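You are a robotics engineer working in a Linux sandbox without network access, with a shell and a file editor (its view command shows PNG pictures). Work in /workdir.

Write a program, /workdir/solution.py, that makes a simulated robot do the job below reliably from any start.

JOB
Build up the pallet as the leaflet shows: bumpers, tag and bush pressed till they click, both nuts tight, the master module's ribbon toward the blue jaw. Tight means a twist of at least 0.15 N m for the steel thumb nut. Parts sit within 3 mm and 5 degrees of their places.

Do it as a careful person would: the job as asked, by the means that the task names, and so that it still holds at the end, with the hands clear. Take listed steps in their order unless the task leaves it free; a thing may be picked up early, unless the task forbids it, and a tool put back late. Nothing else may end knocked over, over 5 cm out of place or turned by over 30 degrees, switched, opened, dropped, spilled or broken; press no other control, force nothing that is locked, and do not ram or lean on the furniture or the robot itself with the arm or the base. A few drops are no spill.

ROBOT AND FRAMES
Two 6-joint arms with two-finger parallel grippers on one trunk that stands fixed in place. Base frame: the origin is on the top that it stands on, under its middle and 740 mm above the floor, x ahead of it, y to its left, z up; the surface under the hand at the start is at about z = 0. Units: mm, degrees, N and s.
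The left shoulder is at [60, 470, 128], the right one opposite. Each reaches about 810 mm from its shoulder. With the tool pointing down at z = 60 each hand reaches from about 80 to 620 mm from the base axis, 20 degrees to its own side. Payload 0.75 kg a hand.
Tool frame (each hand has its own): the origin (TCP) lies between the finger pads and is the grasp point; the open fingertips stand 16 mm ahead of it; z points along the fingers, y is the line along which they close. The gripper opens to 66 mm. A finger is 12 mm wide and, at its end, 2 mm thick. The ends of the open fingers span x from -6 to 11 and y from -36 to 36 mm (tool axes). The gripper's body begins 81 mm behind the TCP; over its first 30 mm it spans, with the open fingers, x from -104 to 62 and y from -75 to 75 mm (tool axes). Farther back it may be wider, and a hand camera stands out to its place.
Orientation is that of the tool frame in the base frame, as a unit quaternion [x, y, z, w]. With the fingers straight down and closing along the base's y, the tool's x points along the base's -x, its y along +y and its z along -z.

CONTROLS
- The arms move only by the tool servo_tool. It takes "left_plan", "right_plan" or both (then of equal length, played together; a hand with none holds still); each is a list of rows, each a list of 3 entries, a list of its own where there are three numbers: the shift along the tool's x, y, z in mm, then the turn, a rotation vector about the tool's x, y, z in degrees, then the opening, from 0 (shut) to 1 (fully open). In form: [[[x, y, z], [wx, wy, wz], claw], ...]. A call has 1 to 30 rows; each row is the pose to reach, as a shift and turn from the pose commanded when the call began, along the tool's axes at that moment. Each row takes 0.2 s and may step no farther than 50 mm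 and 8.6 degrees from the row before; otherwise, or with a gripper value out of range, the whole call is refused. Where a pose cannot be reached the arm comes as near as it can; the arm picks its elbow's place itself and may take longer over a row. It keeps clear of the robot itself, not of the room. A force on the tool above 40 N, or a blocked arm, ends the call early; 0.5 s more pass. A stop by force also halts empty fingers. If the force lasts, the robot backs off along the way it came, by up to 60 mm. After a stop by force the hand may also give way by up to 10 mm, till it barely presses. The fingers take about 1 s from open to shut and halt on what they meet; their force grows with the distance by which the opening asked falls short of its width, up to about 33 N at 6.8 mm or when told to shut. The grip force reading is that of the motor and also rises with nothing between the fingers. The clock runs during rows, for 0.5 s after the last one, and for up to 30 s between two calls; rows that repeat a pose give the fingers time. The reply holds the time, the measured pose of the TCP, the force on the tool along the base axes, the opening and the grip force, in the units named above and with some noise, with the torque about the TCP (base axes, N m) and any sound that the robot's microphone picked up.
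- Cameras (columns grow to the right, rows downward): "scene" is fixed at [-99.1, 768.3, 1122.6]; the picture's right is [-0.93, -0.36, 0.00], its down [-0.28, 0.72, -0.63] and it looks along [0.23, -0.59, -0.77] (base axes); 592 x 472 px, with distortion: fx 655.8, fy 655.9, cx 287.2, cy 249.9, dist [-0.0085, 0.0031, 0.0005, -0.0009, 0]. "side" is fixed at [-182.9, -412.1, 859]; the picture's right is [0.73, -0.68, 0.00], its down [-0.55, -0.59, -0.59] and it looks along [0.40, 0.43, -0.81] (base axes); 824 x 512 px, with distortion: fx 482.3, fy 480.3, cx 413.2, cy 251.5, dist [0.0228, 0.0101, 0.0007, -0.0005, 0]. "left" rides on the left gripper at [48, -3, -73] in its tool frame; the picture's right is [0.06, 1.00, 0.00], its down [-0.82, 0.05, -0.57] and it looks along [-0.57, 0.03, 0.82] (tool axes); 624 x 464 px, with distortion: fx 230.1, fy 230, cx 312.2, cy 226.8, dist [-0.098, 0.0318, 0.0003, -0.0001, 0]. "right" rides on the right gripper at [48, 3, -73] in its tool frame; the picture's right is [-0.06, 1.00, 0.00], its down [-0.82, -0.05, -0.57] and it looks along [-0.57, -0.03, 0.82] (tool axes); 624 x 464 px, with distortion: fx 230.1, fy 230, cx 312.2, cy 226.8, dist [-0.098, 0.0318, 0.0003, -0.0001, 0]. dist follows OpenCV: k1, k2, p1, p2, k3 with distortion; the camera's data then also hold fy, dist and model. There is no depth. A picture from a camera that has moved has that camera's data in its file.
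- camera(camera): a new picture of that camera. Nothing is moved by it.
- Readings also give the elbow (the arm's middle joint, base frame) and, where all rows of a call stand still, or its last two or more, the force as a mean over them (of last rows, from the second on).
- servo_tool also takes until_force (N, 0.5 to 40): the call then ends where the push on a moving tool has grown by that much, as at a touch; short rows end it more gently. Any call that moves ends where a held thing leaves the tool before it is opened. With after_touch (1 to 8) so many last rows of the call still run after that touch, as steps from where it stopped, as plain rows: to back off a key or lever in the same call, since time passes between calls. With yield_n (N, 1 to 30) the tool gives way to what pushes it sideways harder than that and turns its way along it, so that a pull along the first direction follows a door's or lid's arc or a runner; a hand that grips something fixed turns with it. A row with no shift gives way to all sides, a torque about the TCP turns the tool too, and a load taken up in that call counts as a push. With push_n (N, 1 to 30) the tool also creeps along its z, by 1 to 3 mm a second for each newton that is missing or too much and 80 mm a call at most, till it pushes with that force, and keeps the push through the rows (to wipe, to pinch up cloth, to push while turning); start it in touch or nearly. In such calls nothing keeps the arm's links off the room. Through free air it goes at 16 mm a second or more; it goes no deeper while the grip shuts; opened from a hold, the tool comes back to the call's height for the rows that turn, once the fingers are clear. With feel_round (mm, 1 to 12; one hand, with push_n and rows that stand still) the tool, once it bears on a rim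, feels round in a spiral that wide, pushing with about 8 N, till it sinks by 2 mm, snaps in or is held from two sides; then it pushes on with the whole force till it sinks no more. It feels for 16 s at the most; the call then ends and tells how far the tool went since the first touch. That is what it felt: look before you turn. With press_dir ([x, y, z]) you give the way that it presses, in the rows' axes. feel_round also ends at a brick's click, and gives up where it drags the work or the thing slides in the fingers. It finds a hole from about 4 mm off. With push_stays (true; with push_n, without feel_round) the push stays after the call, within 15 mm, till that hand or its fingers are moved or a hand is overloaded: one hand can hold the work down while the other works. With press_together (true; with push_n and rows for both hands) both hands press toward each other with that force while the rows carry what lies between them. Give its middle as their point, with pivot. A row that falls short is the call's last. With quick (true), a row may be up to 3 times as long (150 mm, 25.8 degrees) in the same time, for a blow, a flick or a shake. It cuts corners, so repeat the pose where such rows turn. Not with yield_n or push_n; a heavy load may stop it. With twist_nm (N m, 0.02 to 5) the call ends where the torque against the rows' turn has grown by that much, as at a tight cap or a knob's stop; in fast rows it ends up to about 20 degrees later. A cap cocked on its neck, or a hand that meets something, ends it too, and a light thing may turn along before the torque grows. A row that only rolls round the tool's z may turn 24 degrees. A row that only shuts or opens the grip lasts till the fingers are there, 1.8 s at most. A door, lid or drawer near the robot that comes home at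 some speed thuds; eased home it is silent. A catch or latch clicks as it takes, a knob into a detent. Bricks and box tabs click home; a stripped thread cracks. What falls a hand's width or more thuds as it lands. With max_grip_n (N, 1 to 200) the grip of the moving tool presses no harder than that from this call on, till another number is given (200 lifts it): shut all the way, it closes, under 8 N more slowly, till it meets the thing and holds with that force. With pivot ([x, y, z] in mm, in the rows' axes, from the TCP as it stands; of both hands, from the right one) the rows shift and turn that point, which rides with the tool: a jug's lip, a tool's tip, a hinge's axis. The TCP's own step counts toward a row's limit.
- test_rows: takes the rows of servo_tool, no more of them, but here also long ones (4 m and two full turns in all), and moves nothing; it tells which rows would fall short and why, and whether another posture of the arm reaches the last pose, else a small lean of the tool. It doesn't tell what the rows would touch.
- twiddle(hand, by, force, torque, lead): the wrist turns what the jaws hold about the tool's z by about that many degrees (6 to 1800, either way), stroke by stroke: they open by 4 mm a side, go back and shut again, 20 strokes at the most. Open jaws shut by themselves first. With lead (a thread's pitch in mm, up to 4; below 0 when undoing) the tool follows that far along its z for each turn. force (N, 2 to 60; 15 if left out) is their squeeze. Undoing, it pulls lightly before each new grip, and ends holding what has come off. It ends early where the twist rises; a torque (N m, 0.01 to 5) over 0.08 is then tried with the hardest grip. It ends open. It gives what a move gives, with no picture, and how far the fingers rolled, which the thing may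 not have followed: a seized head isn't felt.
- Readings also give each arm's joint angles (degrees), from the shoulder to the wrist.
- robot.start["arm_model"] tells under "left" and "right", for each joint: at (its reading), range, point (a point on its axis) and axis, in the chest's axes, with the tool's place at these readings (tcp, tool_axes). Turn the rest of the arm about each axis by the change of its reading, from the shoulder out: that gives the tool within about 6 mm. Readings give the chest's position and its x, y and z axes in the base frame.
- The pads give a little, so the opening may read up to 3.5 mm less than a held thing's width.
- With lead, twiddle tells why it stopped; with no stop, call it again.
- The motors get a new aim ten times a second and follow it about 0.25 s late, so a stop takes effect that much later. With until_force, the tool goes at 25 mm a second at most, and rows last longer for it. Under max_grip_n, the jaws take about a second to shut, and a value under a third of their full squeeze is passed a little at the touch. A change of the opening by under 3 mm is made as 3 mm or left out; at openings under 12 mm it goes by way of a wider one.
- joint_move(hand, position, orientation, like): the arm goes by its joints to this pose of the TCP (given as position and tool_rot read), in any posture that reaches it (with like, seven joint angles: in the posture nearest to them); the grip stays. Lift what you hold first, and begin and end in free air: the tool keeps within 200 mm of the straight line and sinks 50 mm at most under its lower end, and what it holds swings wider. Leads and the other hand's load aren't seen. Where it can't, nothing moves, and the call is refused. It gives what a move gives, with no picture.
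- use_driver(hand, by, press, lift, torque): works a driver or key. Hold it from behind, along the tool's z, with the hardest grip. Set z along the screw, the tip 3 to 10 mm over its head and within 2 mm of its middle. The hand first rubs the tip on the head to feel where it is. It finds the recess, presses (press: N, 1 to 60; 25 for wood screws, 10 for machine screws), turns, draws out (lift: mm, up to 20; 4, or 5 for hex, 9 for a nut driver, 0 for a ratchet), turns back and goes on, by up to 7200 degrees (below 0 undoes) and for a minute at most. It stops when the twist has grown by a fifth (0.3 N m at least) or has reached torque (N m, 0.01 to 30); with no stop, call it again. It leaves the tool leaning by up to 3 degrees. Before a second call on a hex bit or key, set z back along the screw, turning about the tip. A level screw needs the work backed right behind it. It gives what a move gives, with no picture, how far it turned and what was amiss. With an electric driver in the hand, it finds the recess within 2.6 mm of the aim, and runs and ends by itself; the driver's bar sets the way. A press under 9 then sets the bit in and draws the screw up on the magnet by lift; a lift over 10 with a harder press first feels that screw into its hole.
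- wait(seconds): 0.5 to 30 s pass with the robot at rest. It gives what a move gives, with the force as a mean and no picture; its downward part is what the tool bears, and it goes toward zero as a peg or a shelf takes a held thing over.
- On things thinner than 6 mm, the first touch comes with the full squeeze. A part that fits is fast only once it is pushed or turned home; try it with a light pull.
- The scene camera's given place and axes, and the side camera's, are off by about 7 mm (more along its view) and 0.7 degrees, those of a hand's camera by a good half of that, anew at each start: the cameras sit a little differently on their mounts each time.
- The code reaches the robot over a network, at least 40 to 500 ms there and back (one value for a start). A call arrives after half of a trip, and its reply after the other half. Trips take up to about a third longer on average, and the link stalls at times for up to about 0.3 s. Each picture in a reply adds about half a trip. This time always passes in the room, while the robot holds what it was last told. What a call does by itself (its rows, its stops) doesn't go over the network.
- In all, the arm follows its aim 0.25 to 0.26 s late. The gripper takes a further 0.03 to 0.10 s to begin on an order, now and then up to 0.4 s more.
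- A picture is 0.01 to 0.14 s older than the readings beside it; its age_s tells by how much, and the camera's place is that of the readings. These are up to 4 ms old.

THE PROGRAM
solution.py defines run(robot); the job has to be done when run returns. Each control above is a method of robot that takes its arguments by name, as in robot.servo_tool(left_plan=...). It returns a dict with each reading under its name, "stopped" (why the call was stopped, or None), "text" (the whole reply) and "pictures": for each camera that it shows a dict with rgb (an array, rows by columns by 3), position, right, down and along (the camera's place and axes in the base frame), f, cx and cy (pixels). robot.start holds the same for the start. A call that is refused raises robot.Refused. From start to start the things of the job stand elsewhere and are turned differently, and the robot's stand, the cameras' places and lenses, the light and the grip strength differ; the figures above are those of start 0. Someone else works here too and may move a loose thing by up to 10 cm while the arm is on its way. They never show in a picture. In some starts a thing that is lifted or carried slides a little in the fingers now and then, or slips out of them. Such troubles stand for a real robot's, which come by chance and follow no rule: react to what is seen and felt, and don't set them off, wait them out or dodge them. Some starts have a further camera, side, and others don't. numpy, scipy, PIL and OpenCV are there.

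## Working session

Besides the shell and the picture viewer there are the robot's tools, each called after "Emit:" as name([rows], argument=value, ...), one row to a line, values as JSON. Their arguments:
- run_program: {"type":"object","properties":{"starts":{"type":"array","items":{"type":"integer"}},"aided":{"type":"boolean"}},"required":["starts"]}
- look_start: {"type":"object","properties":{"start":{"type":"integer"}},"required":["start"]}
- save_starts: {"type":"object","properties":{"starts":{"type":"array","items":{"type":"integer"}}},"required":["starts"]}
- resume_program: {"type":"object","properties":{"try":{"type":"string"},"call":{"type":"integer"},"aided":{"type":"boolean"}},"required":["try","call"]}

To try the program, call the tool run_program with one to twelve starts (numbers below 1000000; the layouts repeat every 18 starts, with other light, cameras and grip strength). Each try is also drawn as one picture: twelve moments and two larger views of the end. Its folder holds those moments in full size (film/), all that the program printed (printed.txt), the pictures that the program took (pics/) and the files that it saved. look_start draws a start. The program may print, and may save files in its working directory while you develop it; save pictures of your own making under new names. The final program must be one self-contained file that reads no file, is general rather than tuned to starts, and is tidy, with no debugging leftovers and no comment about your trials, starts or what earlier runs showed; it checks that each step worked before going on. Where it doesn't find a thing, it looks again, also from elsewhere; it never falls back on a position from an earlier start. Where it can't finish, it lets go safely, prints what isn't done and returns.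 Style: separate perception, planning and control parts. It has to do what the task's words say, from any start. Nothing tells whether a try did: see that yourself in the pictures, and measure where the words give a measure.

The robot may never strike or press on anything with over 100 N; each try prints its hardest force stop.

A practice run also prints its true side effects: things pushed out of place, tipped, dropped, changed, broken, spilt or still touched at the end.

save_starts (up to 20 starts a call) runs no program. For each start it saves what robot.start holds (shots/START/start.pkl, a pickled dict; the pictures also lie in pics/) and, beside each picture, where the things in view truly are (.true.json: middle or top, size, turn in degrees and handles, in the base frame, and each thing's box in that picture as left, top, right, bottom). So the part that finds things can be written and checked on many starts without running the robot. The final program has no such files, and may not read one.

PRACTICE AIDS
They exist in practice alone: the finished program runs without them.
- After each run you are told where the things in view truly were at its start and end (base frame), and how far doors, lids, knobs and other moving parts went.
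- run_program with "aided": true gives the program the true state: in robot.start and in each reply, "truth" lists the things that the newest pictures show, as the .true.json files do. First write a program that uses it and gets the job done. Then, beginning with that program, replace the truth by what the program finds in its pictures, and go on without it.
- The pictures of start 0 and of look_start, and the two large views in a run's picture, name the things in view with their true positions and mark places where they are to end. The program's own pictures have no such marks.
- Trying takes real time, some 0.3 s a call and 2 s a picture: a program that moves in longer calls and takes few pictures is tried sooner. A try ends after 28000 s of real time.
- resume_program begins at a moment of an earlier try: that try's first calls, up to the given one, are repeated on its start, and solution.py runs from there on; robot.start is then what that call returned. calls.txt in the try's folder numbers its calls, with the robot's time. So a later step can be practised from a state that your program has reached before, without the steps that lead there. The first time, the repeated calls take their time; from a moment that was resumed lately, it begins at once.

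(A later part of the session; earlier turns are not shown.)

```bash
cd /workdir; ls -la . src dev runs; wc -l src/* dev/*.py; cat src/10_geometry.py
```

```text
.:
total 68
drwxr-xr-x  8 agent agent  4096 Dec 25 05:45 .
drwxr-xr-x 22 root  root   4096 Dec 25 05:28 ..
drwxr-xr-x  2 agent agent  4096 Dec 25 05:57 dev
drwxr-xr-x  2 agent agent  4096 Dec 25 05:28 pics
drwxr-xr-x 10 agent agent  4096 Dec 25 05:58 runs
drwxr-xr-x 20 agent agent  4096 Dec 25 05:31 shots
-rw-r--r--  1 agent agent 35225 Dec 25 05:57 solution.py
drwxr-xr-x  2 agent agent  4096 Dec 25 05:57 src
drwxr-xr-x  3 agent agent  4096 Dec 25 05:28 start0

dev:
total 132
drwxr-xr-x 2 agent agent  4096 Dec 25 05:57 .
drwxr-xr-x 8 agent agent  4096 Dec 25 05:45 ..
-rw-r--r-- 1 agent agent  1612 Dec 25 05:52 arm_fit.py
-rw-r--r-- 1 agent agent  2438 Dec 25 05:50 ba.py
-rw-r--r-- 1 agent agent  2066 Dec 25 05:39 ba0.pkl
-rw-r--r-- 1 agent agent  3807 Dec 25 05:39 ba0.py
-rw-r--r-- 1 agent agent  2020 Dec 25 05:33 base0.py
-rwxr-xr-x 1 agent agent   181 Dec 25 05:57 build.sh
-rw-r--r-- 1 agent agent  2900 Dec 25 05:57 common.py
-rw-r--r-- 1 agent agent  1694 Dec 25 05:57 exp7.py
-rw-r--r-- 1 agent agent  2348 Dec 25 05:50 finger_fit.py
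-rw-r--r-- 1 agent agent  1075 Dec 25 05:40 kin0.py
-rw-r--r-- 1 agent agent   663 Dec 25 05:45 load.py
-rw-r--r-- 1 agent agent  6109 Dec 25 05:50 mounts.pkl
-rw-r--r-- 1 agent agent  4308 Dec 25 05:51 pallet_fit.py
-rw-r--r-- 1 agent agent 58290 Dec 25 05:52 palposes.pkl
-rw-r--r-- 1 agent agent  1737 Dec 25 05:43 show.py

runs:
total 40
drwxr-xr-x 10 agent agent 4096 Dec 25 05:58 .
drwxr-xr-x  8 agent agent 4096 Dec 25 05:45 ..
drwxr-xr-x  3 agent agent 4096 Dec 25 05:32 002_start3
drwxr-xr-x  4 agent agent 4096 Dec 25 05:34 003_start0
drwxr-xr-x  4 agent agent 4096 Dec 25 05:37 004_start0
drwxr-xr-x  4 agent agent 4096 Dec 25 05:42 005_start0
drwxr-xr-x  4 agent agent 4096 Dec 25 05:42 005_start1
drwxr-xr-x  4 agent agent 4096 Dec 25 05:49 006_start0
drwxr-xr-x  4 agent agent 4096 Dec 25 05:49 006_start1
drwxr-xr-x  4 agent agent 4096 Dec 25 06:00 007_start0

src:
total 52
drwxr-xr-x 2 agent agent 4096 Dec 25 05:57 .
drwxr-xr-x 8 agent agent 4096 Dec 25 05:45 ..
-rw-r--r-- 1 agent agent 9162 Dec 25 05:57 10_geometry.py
-rw-r--r-- 1 agent agent 1742 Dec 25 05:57 20_models.py
-rw-r--r-- 1 agent agent 8549 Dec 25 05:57 30_edges.py
-rw-r--r-- 1 agent agent 4792 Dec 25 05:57 40_calibration.py
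-rw-r--r-- 1 agent agent 6386 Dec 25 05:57 60_arm.py
  235 src/10_geometry.py
   41 src/20_models.py
  168 src/30_edges.py
  103 src/40_calibration.py
  141 src/60_arm.py
   31 dev/arm_fit.py
   37 dev/ba.py
   52 dev/ba0.py
   37 dev/base0.py
   46 dev/common.py
   27 dev/exp7.py
   38 dev/finger_fit.py
   23 dev/kin0.py
   13 dev/load.py
   72 dev/pallet_fit.py
   28 dev/show.py
 1092 total
import cv2
import numpy as np
from scipy.spatial import ConvexHull
from scipy.spatial.transform import Rotation

# ======================================================================================
# Geometry. A pose is a 4 x 4 matrix, a twist is (shift in mm, turn in degrees).
# ======================================================================================

RAD = np.pi / 180


def pose(position=(0, 0, 0), rotation=None):
    T = np.eye(4)
    T[:3, 3] = position
    if rotation is not None:
        T[:3, :3] = rotation
    return T


def turn(vector):
    return cv2.Rodrigues(np.asarray(vector, float) * RAD)[0]


def turn_vector(rotation):
    return Rotation.from_matrix(rotation).as_rotvec(degrees=True)


def flat_pose(x, y, z=0.0, yaw=0.0):
    return pose((x, y, z), turn((0, 0, yaw)))


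def inverse(T):
    return pose(-T[:3, :3].T @ T[:3, 3], T[:3, :3].T)


def carry(T, points):
    return np.asarray(points, float) @ T[:3, :3].T + T[:3, 3]


def nudged(T, twist):
    """The pose shifted along and turned about its own axes."""
    return T @ pose(twist[:3], turn(twist[3:]))


def twist_between(A, B):
    """The twist in A's axes that takes A to B."""
    D = inverse(A) @ B
    return np.r_[D[:3, 3], turn_vector(D[:3, :3])]


def cross_matrix(v):
    return np.array([[0, -v[2], v[1]], [v[2], 0, -v[0]], [-v[1], v[0], 0]])


def twist_map(T):
    """Takes a twist in T's own axes to the same motion in the axes that T is given in."""
    R = T[:3, :3]
    return np.block([[R, cross_matrix(T[:3, 3]) @ R * RAD], [np.zeros((3, 3)), R]])


def yaw_of(T):
    return np.arctan2(T[1, 0] - T[0, 1], T[0, 0] + T[1, 1]) / RAD


def tilt_of(T):
    return np.arccos(np.clip(T[2, 2], -1, 1)) / RAD


def wrap(angle, period=360.0):
    return (angle + period / 2) % period - period / 2


def norm(v):
    return float(np.linalg.norm(v))


class Shape:
    """A rigid thing: the edges that a camera can see of it and the solids that hide things."""

    def __init__(self):
        self.lines, self.circles, self.flanks = [], [], []
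        self.drums, self.hulls = [], []

    def line(self, a, b):
        self.lines.append((np.array(a, float), np.array(b, float)))
        return self

    def circle(self, x, y, z, radius):
        self.circles.append((x, y, z, radius))
        return self

    def rectangle(self, x, y, z, length, width):
        corners = [(x + i * length / 2, y + j * width / 2, z)
                   for i, j in ((-1, -1), (1, -1), (1, 1), (-1, 1))]
        for k in range(4):
            self.line(corners[k], corners[(k + 1) % 4])
        return self

    def hull(self, points):
        self.hulls.append(np.unique(ConvexHull(points).equations.round(6), axis=0))
        return self

    def drum(self, x, y, bottom, top, radius, edges="top side foot"):
        self.drums.append((x, y, bottom, top, radius))
        if "top" in edges:
            self.circle(x, y, top, radius)
        if "foot" in edges:
            self.circle(x, y, bottom, radius)
        if "side" in edges:
            self.flanks.append((x, y, bottom, top, radius))
        return self

    def block(self, x, y, bottom, top, length, width, edges="top side foot"):
        plan = [(x + i * length / 2, y + j * width / 2) for i in (-1, 1) for j in (-1, 1)]
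        self.hull([(a, b, z) for a, b in plan for z in (bottom, top)])
        if "top" in edges:
            self.rectangle(x, y, top, length, width)
        if "foot" in edges:
            self.rectangle(x, y, bottom, length, width)
        if "side" in edges:
            for a, b in plan:
                self.line((a, b, bottom), (a, b, top))
        return self

    def edge_points(self, eye, pitch):
        """Points on the edges, `pitch` radians apart as seen from `eye`, with their tangents
        and the number of their edge."""
        lines = list(self.lines)
        for x, y, bottom, top, radius in self.flanks:
            reach = np.hypot(eye[0] - x, eye[1] - y)
            if reach > 1.2 * radius:
                bearing, spread = np.arctan2(eye[1] - y, eye[0] - x), np.arccos(radius / reach)
                for angle in (bearing - spread, bearing + spread):
                    a, b = x + radius * np.cos(angle), y + radius * np.sin(angle)
                    lines.append((np.array([a, b, bottom]), np.array([a, b, top])))
        points, tangents = [], []
        for a, b in lines:
            sight = (a + b) / 2 - eye
            count = int(norm(np.cross(b - a, sight)) / (sight @ sight) / pitch)
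            share = np.arange(1, count) / max(count, 1)
            points.append(a + share[:, None] * (b - a))
            tangents.append(np.tile((b - a) / norm(b - a), (len(share), 1)))
        for x, y, z, radius in self.circles:
            count = max(8, int(2 * np.pi * radius / norm(eye - (x, y, z)) / pitch))
            angle = np.arange(count) * 2 * np.pi / count
            spokes = np.c_[np.cos(angle), np.sin(angle), np.zeros(count)]
            points.append(spokes * radius + (x, y, z))
            tangents.append(np.cross((0, 0, 1), spokes))
        numbers = np.repeat(np.arange(len(points)), [len(p) for p in points])
        return np.vstack(points), np.vstack(tangents), numbers

    def hides(self, points, eye, margin):
        """Whether the solids, grown by `margin`, lie between each point and the eye."""
        ray = eye - points
        ray = np.where(np.abs(ray) < 1e-9, 1e-9, ray)
        hidden = np.zeros(len(points), bool)
        for x, y, bottom, top, radius in self.drums:
            offset = points[:, :2] - (x, y)
            a, b = (ray[:, :2] ** 2).sum(1), (offset * ray[:, :2]).sum(1)
            square = b * b - a * ((offset ** 2).sum(1) - (radius + margin) ** 2)
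            root = np.sqrt(np.maximum(square, 0))
            ends = (np.array([[bottom - margin], [top + margin]]) - points[:, 2]) / ray[:, 2]
            enter = np.maximum.reduce([(-b - root) / a, ends.min(0), np.zeros(len(a))])
            leave = np.minimum.reduce([(-b + root) / a, ends.max(0), np.ones(len(a))])
            hidden |= enter < leave
        for planes in self.hulls:
            rate = ray @ planes[:, :3].T
            rate = np.where(np.abs(rate) < 1e-9, 1e-9, rate)
            meet = (margin - planes[:, 3] - points @ planes[:, :3].T) / rate
            enter = np.where(rate < 0, meet, 0).max(1).clip(0, None)
            leave = np.where(rate > 0, meet, 1).min(1).clip(None, 1)
            hidden |= enter < leave
        return hidden

    def clearance(self, points):
        """About how far each point lies outside the solids."""
        gap = np.full(len(points), np.inf)
        for x, y, bottom, top, radius in self.drums:
            sideways = np.hypot(points[:, 0] - x, points[:, 1] - y) - radius
            gap = np.minimum(gap, np.maximum.reduce([sideways, points[:, 2] - top,
                                                     bottom - points[:, 2]]))
        for planes in self.hulls:
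            gap = np.minimum(gap, (points @ planes[:, :3].T + planes[:, 3]).max(1))
        return gap


class Chain:
    """The six moving joints of an arm."""

    JOINTS = [0, 1, 3, 4, 5, 6]

    def __init__(self, model, chest):
        self.rest = np.array(model["at"], float)[self.JOINTS]
        self.limits = np.array(model["range"], float)[self.JOINTS]
        self.points = np.array(model["point"], float)[self.JOINTS] + chest
        axes = np.array(model["axis"], float)[self.JOINTS]
        self.axes = axes / np.linalg.norm(axes, axis=1, keepdims=True)
        self.tool = pose(np.array(model["tcp"]) + chest,
                         Rotation.from_matrix(np.array(model["tool_axes"]).T).as_matrix())
        self.shoulder = self.points[1]

    def forward(self, angles):
        """The tool's pose, and its twist in base axes for a degree of each joint."""
        R, shift = np.eye(3), np.zeros(3)
        axes, points = np.empty((6, 3)), np.empty((6, 3))
        for k in range(6):
            axes[k], points[k] = R @ self.axes[k], R @ self.points[k] + shift
            R = R @ turn(self.axes[k] * (angles[k] - self.rest[k]))
            shift = points[k] - R @ self.points[k]
        T = pose(shift, R) @ self.tool
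        return T, np.vstack([np.cross(axes, T[:3, 3] - points).T * RAD, axes.T])

    def place(self, angles):
        return self.forward(angles)[0]

    def solve(self, goal, angles):
        """The joint angles near the given ones that reach the goal."""
        angles = np.array(angles, float)
        for _ in range(60):
            T, J = self.forward(angles)
            miss = np.r_[goal[:3, 3] - T[:3, 3], turn_vector(goal[:3, :3] @ T[:3, :3].T)]
            step = np.linalg.solve(J.T @ J + 1e-4 * np.eye(6), J.T @ miss)
            size = np.abs(step).max()
            angles += step * min(1.0, 15 / max(size, 1e-9))
            angles[2] = max(angles[2], 16.0)
            if size < 1e-3:
                break
        return angles

    def heading(self, position):
        return np.arctan2(position[1] - self.shoulder[1], position[0] - self.shoulder[0]) / RAD

    def span(self, position):
        return norm(np.asarray(position)[:2] - self.shoulder[:2])
```

```bash
cd /workdir; cat src/20_models.py src/30_edges.py
```

```text
# ======================================================================================
# What is known beforehand: the gripper, the pallet and the parts (mm)
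# ======================================================================================

DOWN = pose(rotation=np.diag([-1.0, 1.0, -1.0]))
FULL_OPENING = 66.0
TIP_Z = 16.0        # the fingertips along the tool's z
TIP_X = 3.4         # the middle of their ends along the tool's x


def gripper_shape(opening):
    shape = Shape()
    for side in (1, -1):
        def at(x, y, z):
            return x, side * (opening / 2 + y), z
        shape.line(at(8.35, 2.02, 16), at(15.55, 17.79, -20))
        shape.line(at(8.35, -0.08, 16), at(-1.44, -0.08, 16))
        shape.line(at(-1.44, -0.08, 16), at(-21.62, 5.6, -39))
        shape.hull([at(x, y, 16) for x in (8.35, -1.44) for y in (0, 2)]
                   + [at(x, y, -45) for x in (20.5, -23.8) for y in (6.2, 28.7)])
        shape.hull([at(x, y, -31) for x in (18.5, -20) for y in (4.8, 24)]
                   + [at(x, y, z) for x in (26.5, -35) for y in (6, 42) for z in (-38, -100)])
    return shape


DECK = 12.0         # the pallet's top


def pallet_shape():
    shape = Shape().block(0, 0, 0, DECK - 0.8, 159.6, 159.6)
    for i in (1, -1):
        for j in (1, -1):
            shape.drum(66 * i, 66 * j, DECK, 20, 4, "").circle(66 * i, 66 * j, 21, 2.9)
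        shape.drum(58 * i, 0, DECK, 41, 3, "").drum(58 * i, 0, 41, 46.5, 3, "side")
        shape.circle(58 * i, 0, 47.3, 2.7)
    for x in (17, 35):
        shape.drum(x, -58, DECK, 19.5, 2, "").circle(x, -58, 21, 1.15)
    shape.drum(-26, -58, DECK, 15.9, 15.3, "top").drum(0, 58, DECK, 15.9, 14.35, "top")
    return shape.circle(-70, -38, DECK + 0.1, 4.5)


# ======================================================================================
# Perception: pictures, and fitting shapes to their edges
# ======================================================================================

class Picture:
    """A picture with its lens. Camera axes: x to the right, y down, z along the view."""

    def __init__(self, data):
        self.rgb = np.asarray(data["rgb"])[:, :, :3]
        self.smooth = cv2.GaussianBlur(self.rgb.astype(np.float32), (0, 0), 0.6)
        self.height, self.width = self.rgb.shape[:2]
        self.focal = np.array([data["f"], data.get("fy", data["f"])], float)
        self.centre = np.array([data["cx"], data["cy"]], float)
        self.dist = np.array(data.get("dist", np.zeros(5)), float)
        axes = np.array([data["right"], data["down"], data["along"]], float).T
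        self.given = pose(data["position"], Rotation.from_matrix(axes).as_matrix())

    def project(self, points):
        depth = np.maximum(points[:, 2], 1e-3)
        x, y = points[:, 0] / depth, points[:, 1] / depth
        k1, k2, p1, p2, k3 = self.dist
        r2 = x * x + y * y
        gain = 1 + np.minimum(r2, 4) * (k1 + np.minimum(r2, 4) * (k2 + np.minimum(r2, 4) * k3))
        return np.c_[x * gain + 2 * p1 * x * y + p2 * (r2 + 2 * x * x),
                     y * gain + p1 * (r2 + 2 * y * y) + 2 * p2 * x * y] * self.focal + self.centre

    def inside(self, pixels, border=3):
        return ((pixels > border) & (pixels < (self.width - 1 - border,
                                               self.height - 1 - border))).all(1)

    def rays(self, pixels):
        lens = np.array([[self.focal[0], 0, self.centre[0]], [0, self.focal[1], self.centre[1]],
                         [0, 0, 1]])
        pixels = np.asarray(pixels, float).reshape(-1, 1, 2)
        criteria = (cv2.TERM_CRITERIA_COUNT, 30, 0)
        flat = cv2.undistortPointsIter(pixels, lens, self.dist, None, None, criteria)[:, 0]
        return np.c_[flat, np.ones(len(flat))]

    def colours(self, pixels):
        """The colours at a 2-D array of pixel places."""
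        return cv2.remap(self.smooth, pixels.astype(np.float32), None, cv2.INTER_CUBIC,
                         borderMode=cv2.BORDER_REPLICATE)


class Outline:
    """The visible edge points of a shape, each with the picture's contrast across it."""

    STEP = 0.5

    def __init__(self, picture, shape, placed, others, reach, spacing=2.5):
        eye = inverse(placed)[:3, 3]
        points, tangents, numbers = shape.edge_points(eye, spacing / picture.focal[0])
        seen = carry(placed, points)
        keep = (seen[:, 2] > 15) & picture.inside(picture.project(seen))
        keep &= ~shape.hides(points, eye, -0.12)
        for other, where, margin in others:
            back = inverse(where)
            keep[keep] = ~other.hides(carry(back, seen[keep]), back[:3, 3], margin)
        self.keep = keep
        self.points, self.numbers, seen = points[keep], numbers[keep], seen[keep]
        self.count = len(seen)
        if not self.count:
            return
        self.pixels = picture.project(seen)
        rates = np.stack([(picture.project(seen + 0.01 * axis) - self.pixels) * 100
                          for axis in placed[:3, :3].T], axis=2)
        along = np.einsum("nij,nj->ni", rates, tangents[keep])
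        along /= np.linalg.norm(along, axis=1, keepdims=True) + 1e-9
        self.normals = np.c_[along[:, 1], -along[:, 0]]
        by_shift = np.einsum("ni,nij->nj", self.normals, rates)
        self.jacobian = np.c_[by_shift, np.cross(self.points, by_shift) * RAD]
        self.half = int(reach / self.STEP) + 2
        offsets = np.arange(-self.half - 1, self.half + 2) * self.STEP
        grid = self.pixels[:, None] + offsets[None, :, None] * self.normals[:, None]
        profile = sum(picture.colours(grid + s * along[:, None]) for s in (-0.9, 0, 0.9)) / 3
        self.slope = profile[:, 2:] - profile[:, :-2]
        self.contrast = np.linalg.norm(self.slope, axis=2)

    def peaks(self):
        """Offsets and strengths of the contrast's maxima; the strength is 0 elsewhere."""
        left, mid, right = self.contrast[:, :-2], self.contrast[:, 1:-1], self.contrast[:, 2:]
        found = (mid > left) & (mid >= right)
        fine = 0.5 * (left - right) / np.minimum(left - 2 * mid + right, -1e-6)
        offsets = (np.arange(1 - self.half, self.half) + np.where(found, fine, 0)) * self.STEP
        return offsets, np.where(found, mid, 0)

    def matches(self, expected, width):
        """For each point the edge that best fits its expected offset, and a weight for it."""
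        offsets, strength = self.peaks()
        merit = strength * np.exp(-0.5 * ((offsets - expected[:, None]) / (1.5 * width)) ** 2)
        pick = np.arange(self.count), merit.argmax(1)
        offset, strength = offsets[pick], strength[pick]
        weight = strength ** 4 / (strength ** 4 + 9.0 ** 4)
        return offset, weight / (1 + ((offset - expected) / width) ** 2) ** 2

    def evidence(self, width):
        """Normal equations for the twist that moves the points onto their edges. Each edge
        may lie a little to one side as a whole, which is left out of the evidence."""
        offset, weight = self.matches(np.zeros(self.count), width)
        weight = weight / max(0.3, width / 2) ** 2
        J = self.jacobian
        members = (self.numbers[:, None] == np.unique(self.numbers)) * weight[:, None]
        shared = J.T @ members
        scaled = shared / (members.sum(0) + 1 / max(0.15, width / 5) ** 2)
        return (J.T @ (weight[:, None] * J) - scaled @ shared.T,
                J.T @ (weight * offset) - scaled @ (members.T @ offset))

    def support(self):
        """The share of the points that lie on an edge."""
        return float(self.matches(np.zeros(self.count), 1.0)[1].mean()) if self.count else 0.0


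class Fit:
    """The pose of a shape in the camera's axes that best suits the picture and a first guess.
    `spread` is the covariance of the guess, as a twist in the shape's axes."""

    FEWEST = 12

    def __init__(self, picture, shape, guess, spread, others=()):
        self.pose, self.information = guess, np.zeros((6, 6))
        self.support, self.count = 0.0, 0
        self.outline = None
        trust = np.linalg.inv(spread)
        if not self._search(picture, shape, spread, others):
            return
        for width in (1.6, 1.0, 0.7, 0.55):
            outline = Outline(picture, shape, self.pose, others, 2 + 2 * width)
            if outline.count < self.FEWEST:
                return
            self.information, pull = outline.evidence(width)
            pull += trust @ twist_between(self.pose, guess)
            self.pose = nudged(self.pose, np.linalg.solve(self.information + trust, pull))
        self.outline = Outline(picture, shape, self.pose, others, 3)
        self.support, self.count = self.outline.support(), self.outline.count
        self.spread = np.linalg.inv(self.information + trust)
        moved = twist_between(guess, self.pose)
        self.surprise = float(np.sqrt(moved @ trust @ moved))

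    def _search(self, picture, shape, spread, others):
        """Tries many poses about the guess, in ever narrower rounds."""
        draws = np.random.default_rng(0).normal(size=(2500, 6))
        draws[0] = 0
        root = np.linalg.cholesky(spread)
        reach = 3.0
        for scale in (1.2, 0.5, 0.22, 0.1):
            outline = Outline(picture, shape, self.pose, others, 3, 4.0)
            if outline.count < self.FEWEST / 2:
                return False
            wander = scale * np.sqrt(((outline.jacobian @ root) ** 2).sum(1).mean())
            if wander < 0.6:
                break
            reach = min(3 * wander + 3, 45)
            outline = Outline(picture, shape, self.pose, others, reach, 4.0)
            blur = max(0.7, wander / 4) / Outline.STEP
            contrast = outline.contrast ** 2 / (outline.contrast ** 2 + 18.0 ** 2)
            contrast = cv2.GaussianBlur(contrast, (2 * int(2.5 * blur) + 1, 1), blur)
            twists = scale * draws @ root.T
            index = np.rint(twists @ outline.jacobian.T / Outline.STEP).astype(int) + outline.half
            merit = contrast[np.arange(outline.count), index.clip(0, 2 * outline.half)].mean(1)
            merit *= 1 - 0.006 * scale ** 2 * (draws ** 2).sum(1)
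            self.pose = nudged(self.pose, twists[merit.argmax()])
        return True


def variances(*deviations):
    return np.diag(np.square(np.array(deviations, float)))
```

```bash
cd /workdir; cat src/40_calibration.py src/60_arm.py; cat dev/build.sh dev/common.py dev/exp7.py
```

```text
# ======================================================================================
# Perception: where the hands truly are
# ======================================================================================

class Calibration:
    """Joint offsets, sag and camera mount of both arms, and the pallet's place, from all
    sightings of the pallet and of the fingers. Near and recent sightings count most."""

    ARM_SPREAD = np.array([2.5, 1.5, 1.5, 4.5, 2.5, 3.5,        # joint offsets
                           0.5, 0.5,                            # sag of shoulder and elbow
                           2.6, 2.6, 5.0, 0.3, 0.3, 0.3])       # camera mount
    SIZE = len(ARM_SPREAD)
    READING_SPREAD = np.array([0.15, 0.15, 0.2, 0.05, 0.05, 0.05])

    def __init__(self, chains, mounts):
        self.chains, self.mounts = chains, mounts
        self.slots = {side: k * self.SIZE for k, side in enumerate(chains)}
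        self.deviation = np.r_[self.ARM_SPREAD, self.ARM_SPREAD, 30, 30, 10]
        self.prior = np.zeros(len(self.deviation))
        self.values = self.prior.copy()
        self.covariance = np.diag(self.deviation ** 2)
        self.sightings = []

    @property
    def pallet(self):
        x, y, yaw = self.values[-3:]
        return flat_pose(x, y, 0, yaw)

    def expect_pallet(self, placed):
        self.prior[-3:] = self.values[-3:] = placed[0, 3], placed[1, 3], yaw_of(placed)

    def _own(self, side):
        return self.values[self.slots[side]:self.slots[side] + self.SIZE]

    def _levers(self, side, angles):
        J = self.chains[side].forward(angles)[1]
        return -J[2, 1:3] / RAD / 300 - (1.5, 1.0)

    def offsets(self, side, angles):
        own = self._own(side)
        offsets = own[:6].copy()
        offsets[1:3] += own[6:8] * self._levers(side, angles)
        return offsets

    def tool(self, side, angles):
        return self.chains[side].place(angles + self.offsets(side, angles))

    def mount(self, side):
        return nudged(self.mounts[side], self._own(side)[8:])

    def camera(self, side, angles):
        return self.tool(side, angles) @ self.mount(side)

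    def predict(self, side, angles):
        """The pallet (the tool, if no angles are given) in the camera's axes, how its twist
        depends on the values, and how it depends on a twist of the tool."""
        slot, rates = self.slots[side], np.zeros((6, len(self.values)))
        if angles is None:
            seen, by_tool = inverse(self.mount(side)), np.zeros((6, 6))
        else:
            T, J = self.chains[side].forward(angles + self.offsets(side, angles))
            seen = inverse(T @ self.mount(side)) @ self.pallet
            by_tool = -twist_map(inverse(self.pallet) @ pose(T[:3, 3]))
            rates[:, slot:slot + 6] = by_tool @ J
            rates[:, slot + 6:slot + 8] = by_tool @ J[:, 1:3] * self._levers(side, angles)
            rates[:3, -3:-1] = self.pallet[:2, :3].T
            rates[5, -1] = 1
        rates[:, slot + 8:slot + 14] = -twist_map(inverse(seen))
        return seen, rates, by_tool

    def expectation(self, side, angles, looseness=3.0):
        """A first guess and its covariance for a Fit of the pallet or of the fingers."""
        seen, rates, by_tool = self.predict(side, angles)
        noise = by_tool @ np.diag((looseness * self.READING_SPREAD) ** 2) @ by_tool.T
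        return seen, rates @ self.covariance @ rates.T + noise + 1e-4 * np.eye(6)

    def add(self, side, angles, fit):
        self.sightings.append((side, angles, fit.pose, fit.information))
        for _ in range(3 if len(self.sightings) < 16 else 1):
            self._improve()

    def _improve(self):
        normal = np.diag(1 / self.deviation ** 2)
        pull = normal @ (self.prior - self.values)
        latest, age = {}, dict.fromkeys(self.chains, 0)
        for side, angles, measured, information in reversed(self.sightings):
            seen, rates, by_tool = self.predict(side, angles)
            noise = variances(0.1, 0.1, 0.1, 0.03, 0.03, 0.03)
            if angles is not None:
                apart = norm((angles - latest.setdefault(side, angles))[:5]) / 15
                age[side] += 1
                grown = 1 + apart ** 2 + age[side] / 8
                noise = by_tool @ np.diag(grown * self.READING_SPREAD ** 2) @ by_tool.T
            weight = np.linalg.solve(np.eye(6) + information @ noise, information)
            miss = twist_between(seen, measured)
            if len(self.sightings) > 8 and (angles is None or age[side] > 1):
                weight = weight / max(1.0, miss @ weight @ miss / 30)
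            normal += rates.T @ weight @ rates
            pull += rates.T @ weight @ miss
        self.covariance = np.linalg.inv(normal)
        self.values += self.covariance @ pull


# ======================================================================================
# Control: one arm
# ======================================================================================

def hand_pose(position, yaw):
    """The tool pointing down; at yaw 0 its camera looks ahead."""
    return flat_pose(*position, yaw) @ DOWN


class Arm:
    """Moves the tool to true poses. Each joint trails its aim by an amount that depends on
    the way it last went, so the aim is set joint by joint, with that play taken up."""

    ROW_MM, ROW_DEG = 46.0, 8.0

    def __init__(self, robot, side, chain, calibration):
        self.robot, self.side, self.chain, self.calibration = robot, side, chain, calibration
        self.opening = FULL_OPENING
        self.read(robot.start)
        self.aim = self.angles.copy()
        self.bias = np.zeros(6)

    # ---- readings

    def read(self, reply):
        side = self.side
        self.reply = reply
        told = np.array(reply[side + "_joint angles"], float)[Chain.JOINTS]
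        T, J = self.chain.forward(told)
        rotation = Rotation.from_quat(reply[side + "_tool_rot"]).as_matrix()
        miss = np.r_[reply[side + "_position"] - T[:3, 3], turn_vector(rotation @ T[:3, :3].T)]
        weight = np.array([1, 1, 1, 1.5, 1.5, 1.5])[:, None]
        self.angles = told + np.linalg.solve(J.T @ (weight * J) + 2 * np.eye(6),
                                             (weight * J).T @ miss)
        self.width = float(reply[side + "_gripper_width"])
        self.grip_force = float(reply[side + "_gripper_force"])
        self.force = np.array(reply[side + "_wrist_force"], float)
        self.torque = np.array(reply[side + "_torque"], float)
        return reply

    @property
    def tool(self):
        return self.calibration.tool(self.side, self.angles)

    def angles_for(self, goal, near):
        """The readings at which the tool is truly at the goal."""
        offsets = self.calibration.offsets(self.side, near)
        true = self.chain.solve(goal, near + offsets)
        return true - self.calibration.offsets(self.side, true - offsets)

    # ---- the joints' play

    def play(self, angles):
        """How far each joint stands from its aim when it rises, and when it falls."""
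        shoulder, elbow = -self.chain.forward(angles)[1][2, 1:3] / RAD / 300
        rising = np.array([-0.18, 0.12 * shoulder - 0.15, -0.1, -0.18, -0.3, -0.25])
        falling = np.array([0.15, 1.58 * shoulder + 0.1, 0.9 * elbow, 0.2, 0.25, 0.2])
        return rising + self.bias, falling + self.bias

    def learn_play(self, before):
        rising, falling = self.play(self.angles)
        lag, went = self.angles - self.aim, self.angles - before
        edge = np.where(went > 0, rising, falling)
        moved = np.abs(went) > (0.1, 0.25, 0.25, 0.4, 0.4, 0.4)
        self.bias += 0.7 * np.where(moved, lag - edge, lag - np.clip(lag, rising, falling))

    def resync(self):
        """After the robot has changed its aim by itself."""
        self.bias[:] = 0
        self.aim = self.angles - np.mean(self.play(self.angles), axis=0)

    # ---- moving

    def send(self, aims, **options):
        """Plays a list of joint aims as rows."""
        claw = float(np.clip(self.opening / FULL_OPENING, 0, 1))
        steps, last = [], self.aim
        for aim in aims:
            step = twist_between(self.chain.place(last), self.chain.place(aim))
            count = int(max(norm(step[:3]) / self.ROW_MM, norm(step[3:]) / self.ROW_DEG)) + 1
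            steps += [last + (aim - last) * (k + 1) / count for k in range(count)]
            last = aim
        for first in range(0, len(steps), 30):
            origin, before = self.chain.place(self.aim), self.angles
            twists = [twist_between(origin, self.chain.place(aim))
                      for aim in steps[first:first + 30]]
            rows = [[t[:3].tolist(), t[3:].tolist(), claw] for t in twists]
            reply = self.read(self.robot.servo_tool(**{self.side + "_plan": rows}, **options))
            self.aim = steps[first:first + 30][-1]
            if reply["stopped"] or any("out of reach" in key for key in reply):
                self.resync()
                return False
        return True

    def aims_along(self, path, ignore):
        """Aims that lead the joints through a list of readings; the first takes up play."""
        aims, here, aim = [], self.angles, self.aim
        for angles in path:
            change = angles - here
            going = np.abs(change) > ignore
            lag = np.where(change > 0, *self.play(angles))
            if not aims:
                aims.append(np.where(going, here - lag, aim))
            here = np.where(going, angles, here)
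            aim = np.where(going, angles - lag, aim)
            aims.append(aim)
        return aims

    def path_to(self, goals, speed):
        """Readings along straight lines through the goals, with the wrist kept in range."""
        path, start, angles = [], self.tool, self.angles
        for goal in goals:
            ends = []
            for T in (start, goal):
                yaw = yaw_of(T @ DOWN)
                lean = turn_vector(T[:3, :3] @ hand_pose((0, 0, 0), yaw)[:3, :3].T)
                ends.append(np.r_[T[:3, 3], lean, wrap(yaw - self.chain.heading(T[:3, 3]))])
            change = twist_between(start, goal)
            count = int(max(norm(change[:3]) / speed, norm(change[3:]) / 6.0,
                            abs(ends[1][6] - ends[0][6]) / 7.0)) + 1
            for k in range(count):
                mix = ends[0] + (ends[1] - ends[0]) * (k + 1) / count
                T = hand_pose(mix[:3], mix[6] + self.chain.heading(mix[:3]))
                angles = self.angles_for(pose(mix[:3], turn(mix[3:6]) @ T[:3, :3]), angles)
                path.append(angles)
            start = goal
        return path

    def move(self, *goals, speed=30.0, opening=None, rest=1):
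        """Goes through the goals in free air; tells whether nothing stopped the arm."""
        if opening is not None:
            self.opening = opening
        path = self.path_to(goals, speed)
        before = path[-2] if len(path) > 1 else self.angles
        aims = self.aims_along(path, (0.02, 0.04, 0.04, 0.1, 0.1, 0.1))
        done = self.send(aims + aims[-1:] * rest)
        if done:
            self.learn_play(before)
        return done
#!/bin/bash
# build.sh main_file : solution.py = sources + given main
cd /workdir; cat src/[0-8]*.py $@ > solution.py; python3 -c "import ast;ast.parse(open('solution.py').read())"

import pickle, time
np.set_printoptions(precision=2, suppress=True, linewidth=200)
def setup(robot):
    s=robot.start; chest=np.array([0,0,128.])
    chains={h:Chain(s['arm_model'][h],chest) for h in ('left','right')}
    mounts={h:inverse(pose(s[h+'_position'],Rotation.from_quat(s[h+'_tool_rot']).as_matrix()))@Picture(s['pictures'][h]).given for h in chains}
    cal=Calibration(chains,mounts)
    return cal,{h:Arm(robot,h,chains[h],cal) for h in chains}
PAL=pallet_shape()
def snap(A): return A.robot.camera(camera=A.side)['pictures'][A.side]
def see_fingers(A,pic):
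    f=Fit(pic,gripper_shape(A.width),*A.calibration.expectation(A.side,None))
    if f.support>.5: A.calibration.add(A.side,None,f)
    return f
def see_pallet(A,pic,extra=[]):
    cal=A.calibration; others=[(gripper_shape(A.width),inverse(cal.mount(A.side)),1.0)]+extra
    g,sp=cal.expectation(A.side,A.angles); f=Fit(pic,PAL,g,sp,others)
    if f.count:
        tc=inverse(cal.mount(A.side)); d=twist_between(inverse(g)@tc,inverse(f.pose)@tc)
        print(A.side,'pallet support %.2f n %d surprise %.1f'%(f.support,f.count,f.surprise),d)
    if f.support>.45: cal.add(A.side,A.angles,f)
    return f
def dev_find_pallet(A,pic):
    cam=A.calibration.camera(A.side,A.angles)
    m=cv2.morphologyEx((pic.smooth.max(2)<105).astype(np.uint8),cv2.MORPH_CLOSE,np.ones((7,7))); best=None
    g=np.stack(np.meshgrid(np.arange(-95,96,10),np.arange(-95,96,10),[12]),-1).reshape(-1,3); ins=np.abs(g[:,:2]).max(1)<80
    for dx in np.arange(200,340,8):
        for dy in np.arange(-60,60,8)+A.tool[1,3]:
            for yaw in np.arange(-106,-73,4):
                T=inverse(cam)@flat_pose(dx,dy,0,yaw); u=np.round(pic.project(carry(T,g))).astype(int)
                ok=pic.inside(u)&(u[:,1]<190); e=(m[u[ok,1],u[ok,0]]>0)==ins[ok]; sc=e.sum()-2*(~e).sum()
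                if best is None or sc>best[0]: best=(sc,T)
    others=[(gripper_shape(A.width),inverse(A.calibration.mount(A.side)),1.0)]
    f=Fit(pic,PAL,best[1],variances(5,5,6,3,3,2.5),others); f=Fit(pic,PAL,f.pose,variances(2,2,3,1.5,1.5,1),others)
    print('found pallet',f.support,f.count)
    if not any(s[1] is not None for s in A.calibration.sightings): A.calibration.expect_pallet(cam@f.pose)
    A.calibration.add(A.side,A.angles,f)
def lean(T,v): return pose(T[:3,3],turn(v)@T[:3,:3])
def dev_calibrate(A,c):
    see_fingers(A,Picture(A.robot.start['pictures'][A.side]))
    A.move(hand_pose((c[0]+15,c[1],140),0),rest=2); pic=Picture(snap(A)); dev_find_pallet(A,pic)
    c=A.calibration.pallet[:3,3]; h=A.chain.heading(c); u=turn((0,0,h))[:,0]; v=turn((0,0,h))[:,1]
    for p,yaw,l in ((c-u*60+(0,0,130),h,-v*20),(c+(0,0,110),h+90,u*18),(c+u*10+(0,0,100),h-90,-u*18),(c-u*20+(0,0,100),h+150,v*5)):
        A.move(lean(hand_pose(p,yaw),l),rest=2); pic=Picture(snap(A)); see_pallet(A,pic); 
    print(A.side,A.calibration._own(A.side),A.calibration.values[-3:])
def run(robot):
    cal,arms=setup(robot); log=[]; mv=[]
    truth=robot.start['truth']; truth=truth['things'] if isinstance(truth,dict) else truth
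    ctr={h:np.mean([t['centre'] for t in truth if (t['centre'][1]>np.mean([u['centre'][1] for u in truth])+30)==(h=='left')],0) for h in arms}
    c=(ctr['left']+ctr['right'])/2; c[0]=265
    for h,A in arms.items(): A.move(hand_pose((ctr[h][0]+30,ctr[h][1],200),0))
    rng=np.random.default_rng(1)
    for h,A in arms.items():
        see_fingers(A,Picture(snap(A)))
        dev_calibrate(A,c)
        for k in range(4):
            goal=hand_pose(cal.pallet[:3,3]+(rng.uniform(-60,30),rng.uniform(-10,60)*(1 if h=='left' else -1),80),rng.uniform(-60,60))
            A.move(pose((0,0,25))@goal); A.move(goal,speed=12)
            for i in range(7):
                e=A.tool[:3,3]-goal[:3,3]; print(h,k,i,e,twist_between(goal,A.tool)[3:],'bias',A.bias)
                q0,a0=A.angles,A.aim; A.move(goal,rest=0); mv.append((h,q0,a0,A.angles,A.aim,A.angles_for(goal,A.angles)))
        def shot(p,yaw,l=0):
            A.move(lean(hand_pose(p,yaw),turn((0,0,yaw))[:,1]*l),rest=2); d=snap(A); log.append(dict(side=h,q=A.angles,pic=d,w=A.width,cam=cal.camera(h,A.angles),mount=cal.mount(h)))
        A.move(hand_pose(ctr[h]+(0,0,130),0))
        shot(ctr[h]+(20,0,160),0)
        hd=A.chain.heading(ctr[h])
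        for yaw in (hd-120,hd-60,hd,hd+60,hd+120):
            u=turn((0,0,yaw))[:,0]
            shot(ctr[h]*(1,1,0)+u*45+(0,0,70),yaw)
            if abs(yaw-hd)<100: shot(ctr[h]*(1,1,0)+u*(5)+(0,0,62),yaw,-28)
        A.move(hand_pose((ctr[h][0]+30,ctr[h][1],200),0))
    pickle.dump(dict(log=log,mv=mv,truth=truth),open('log.pkl','wb'))
```

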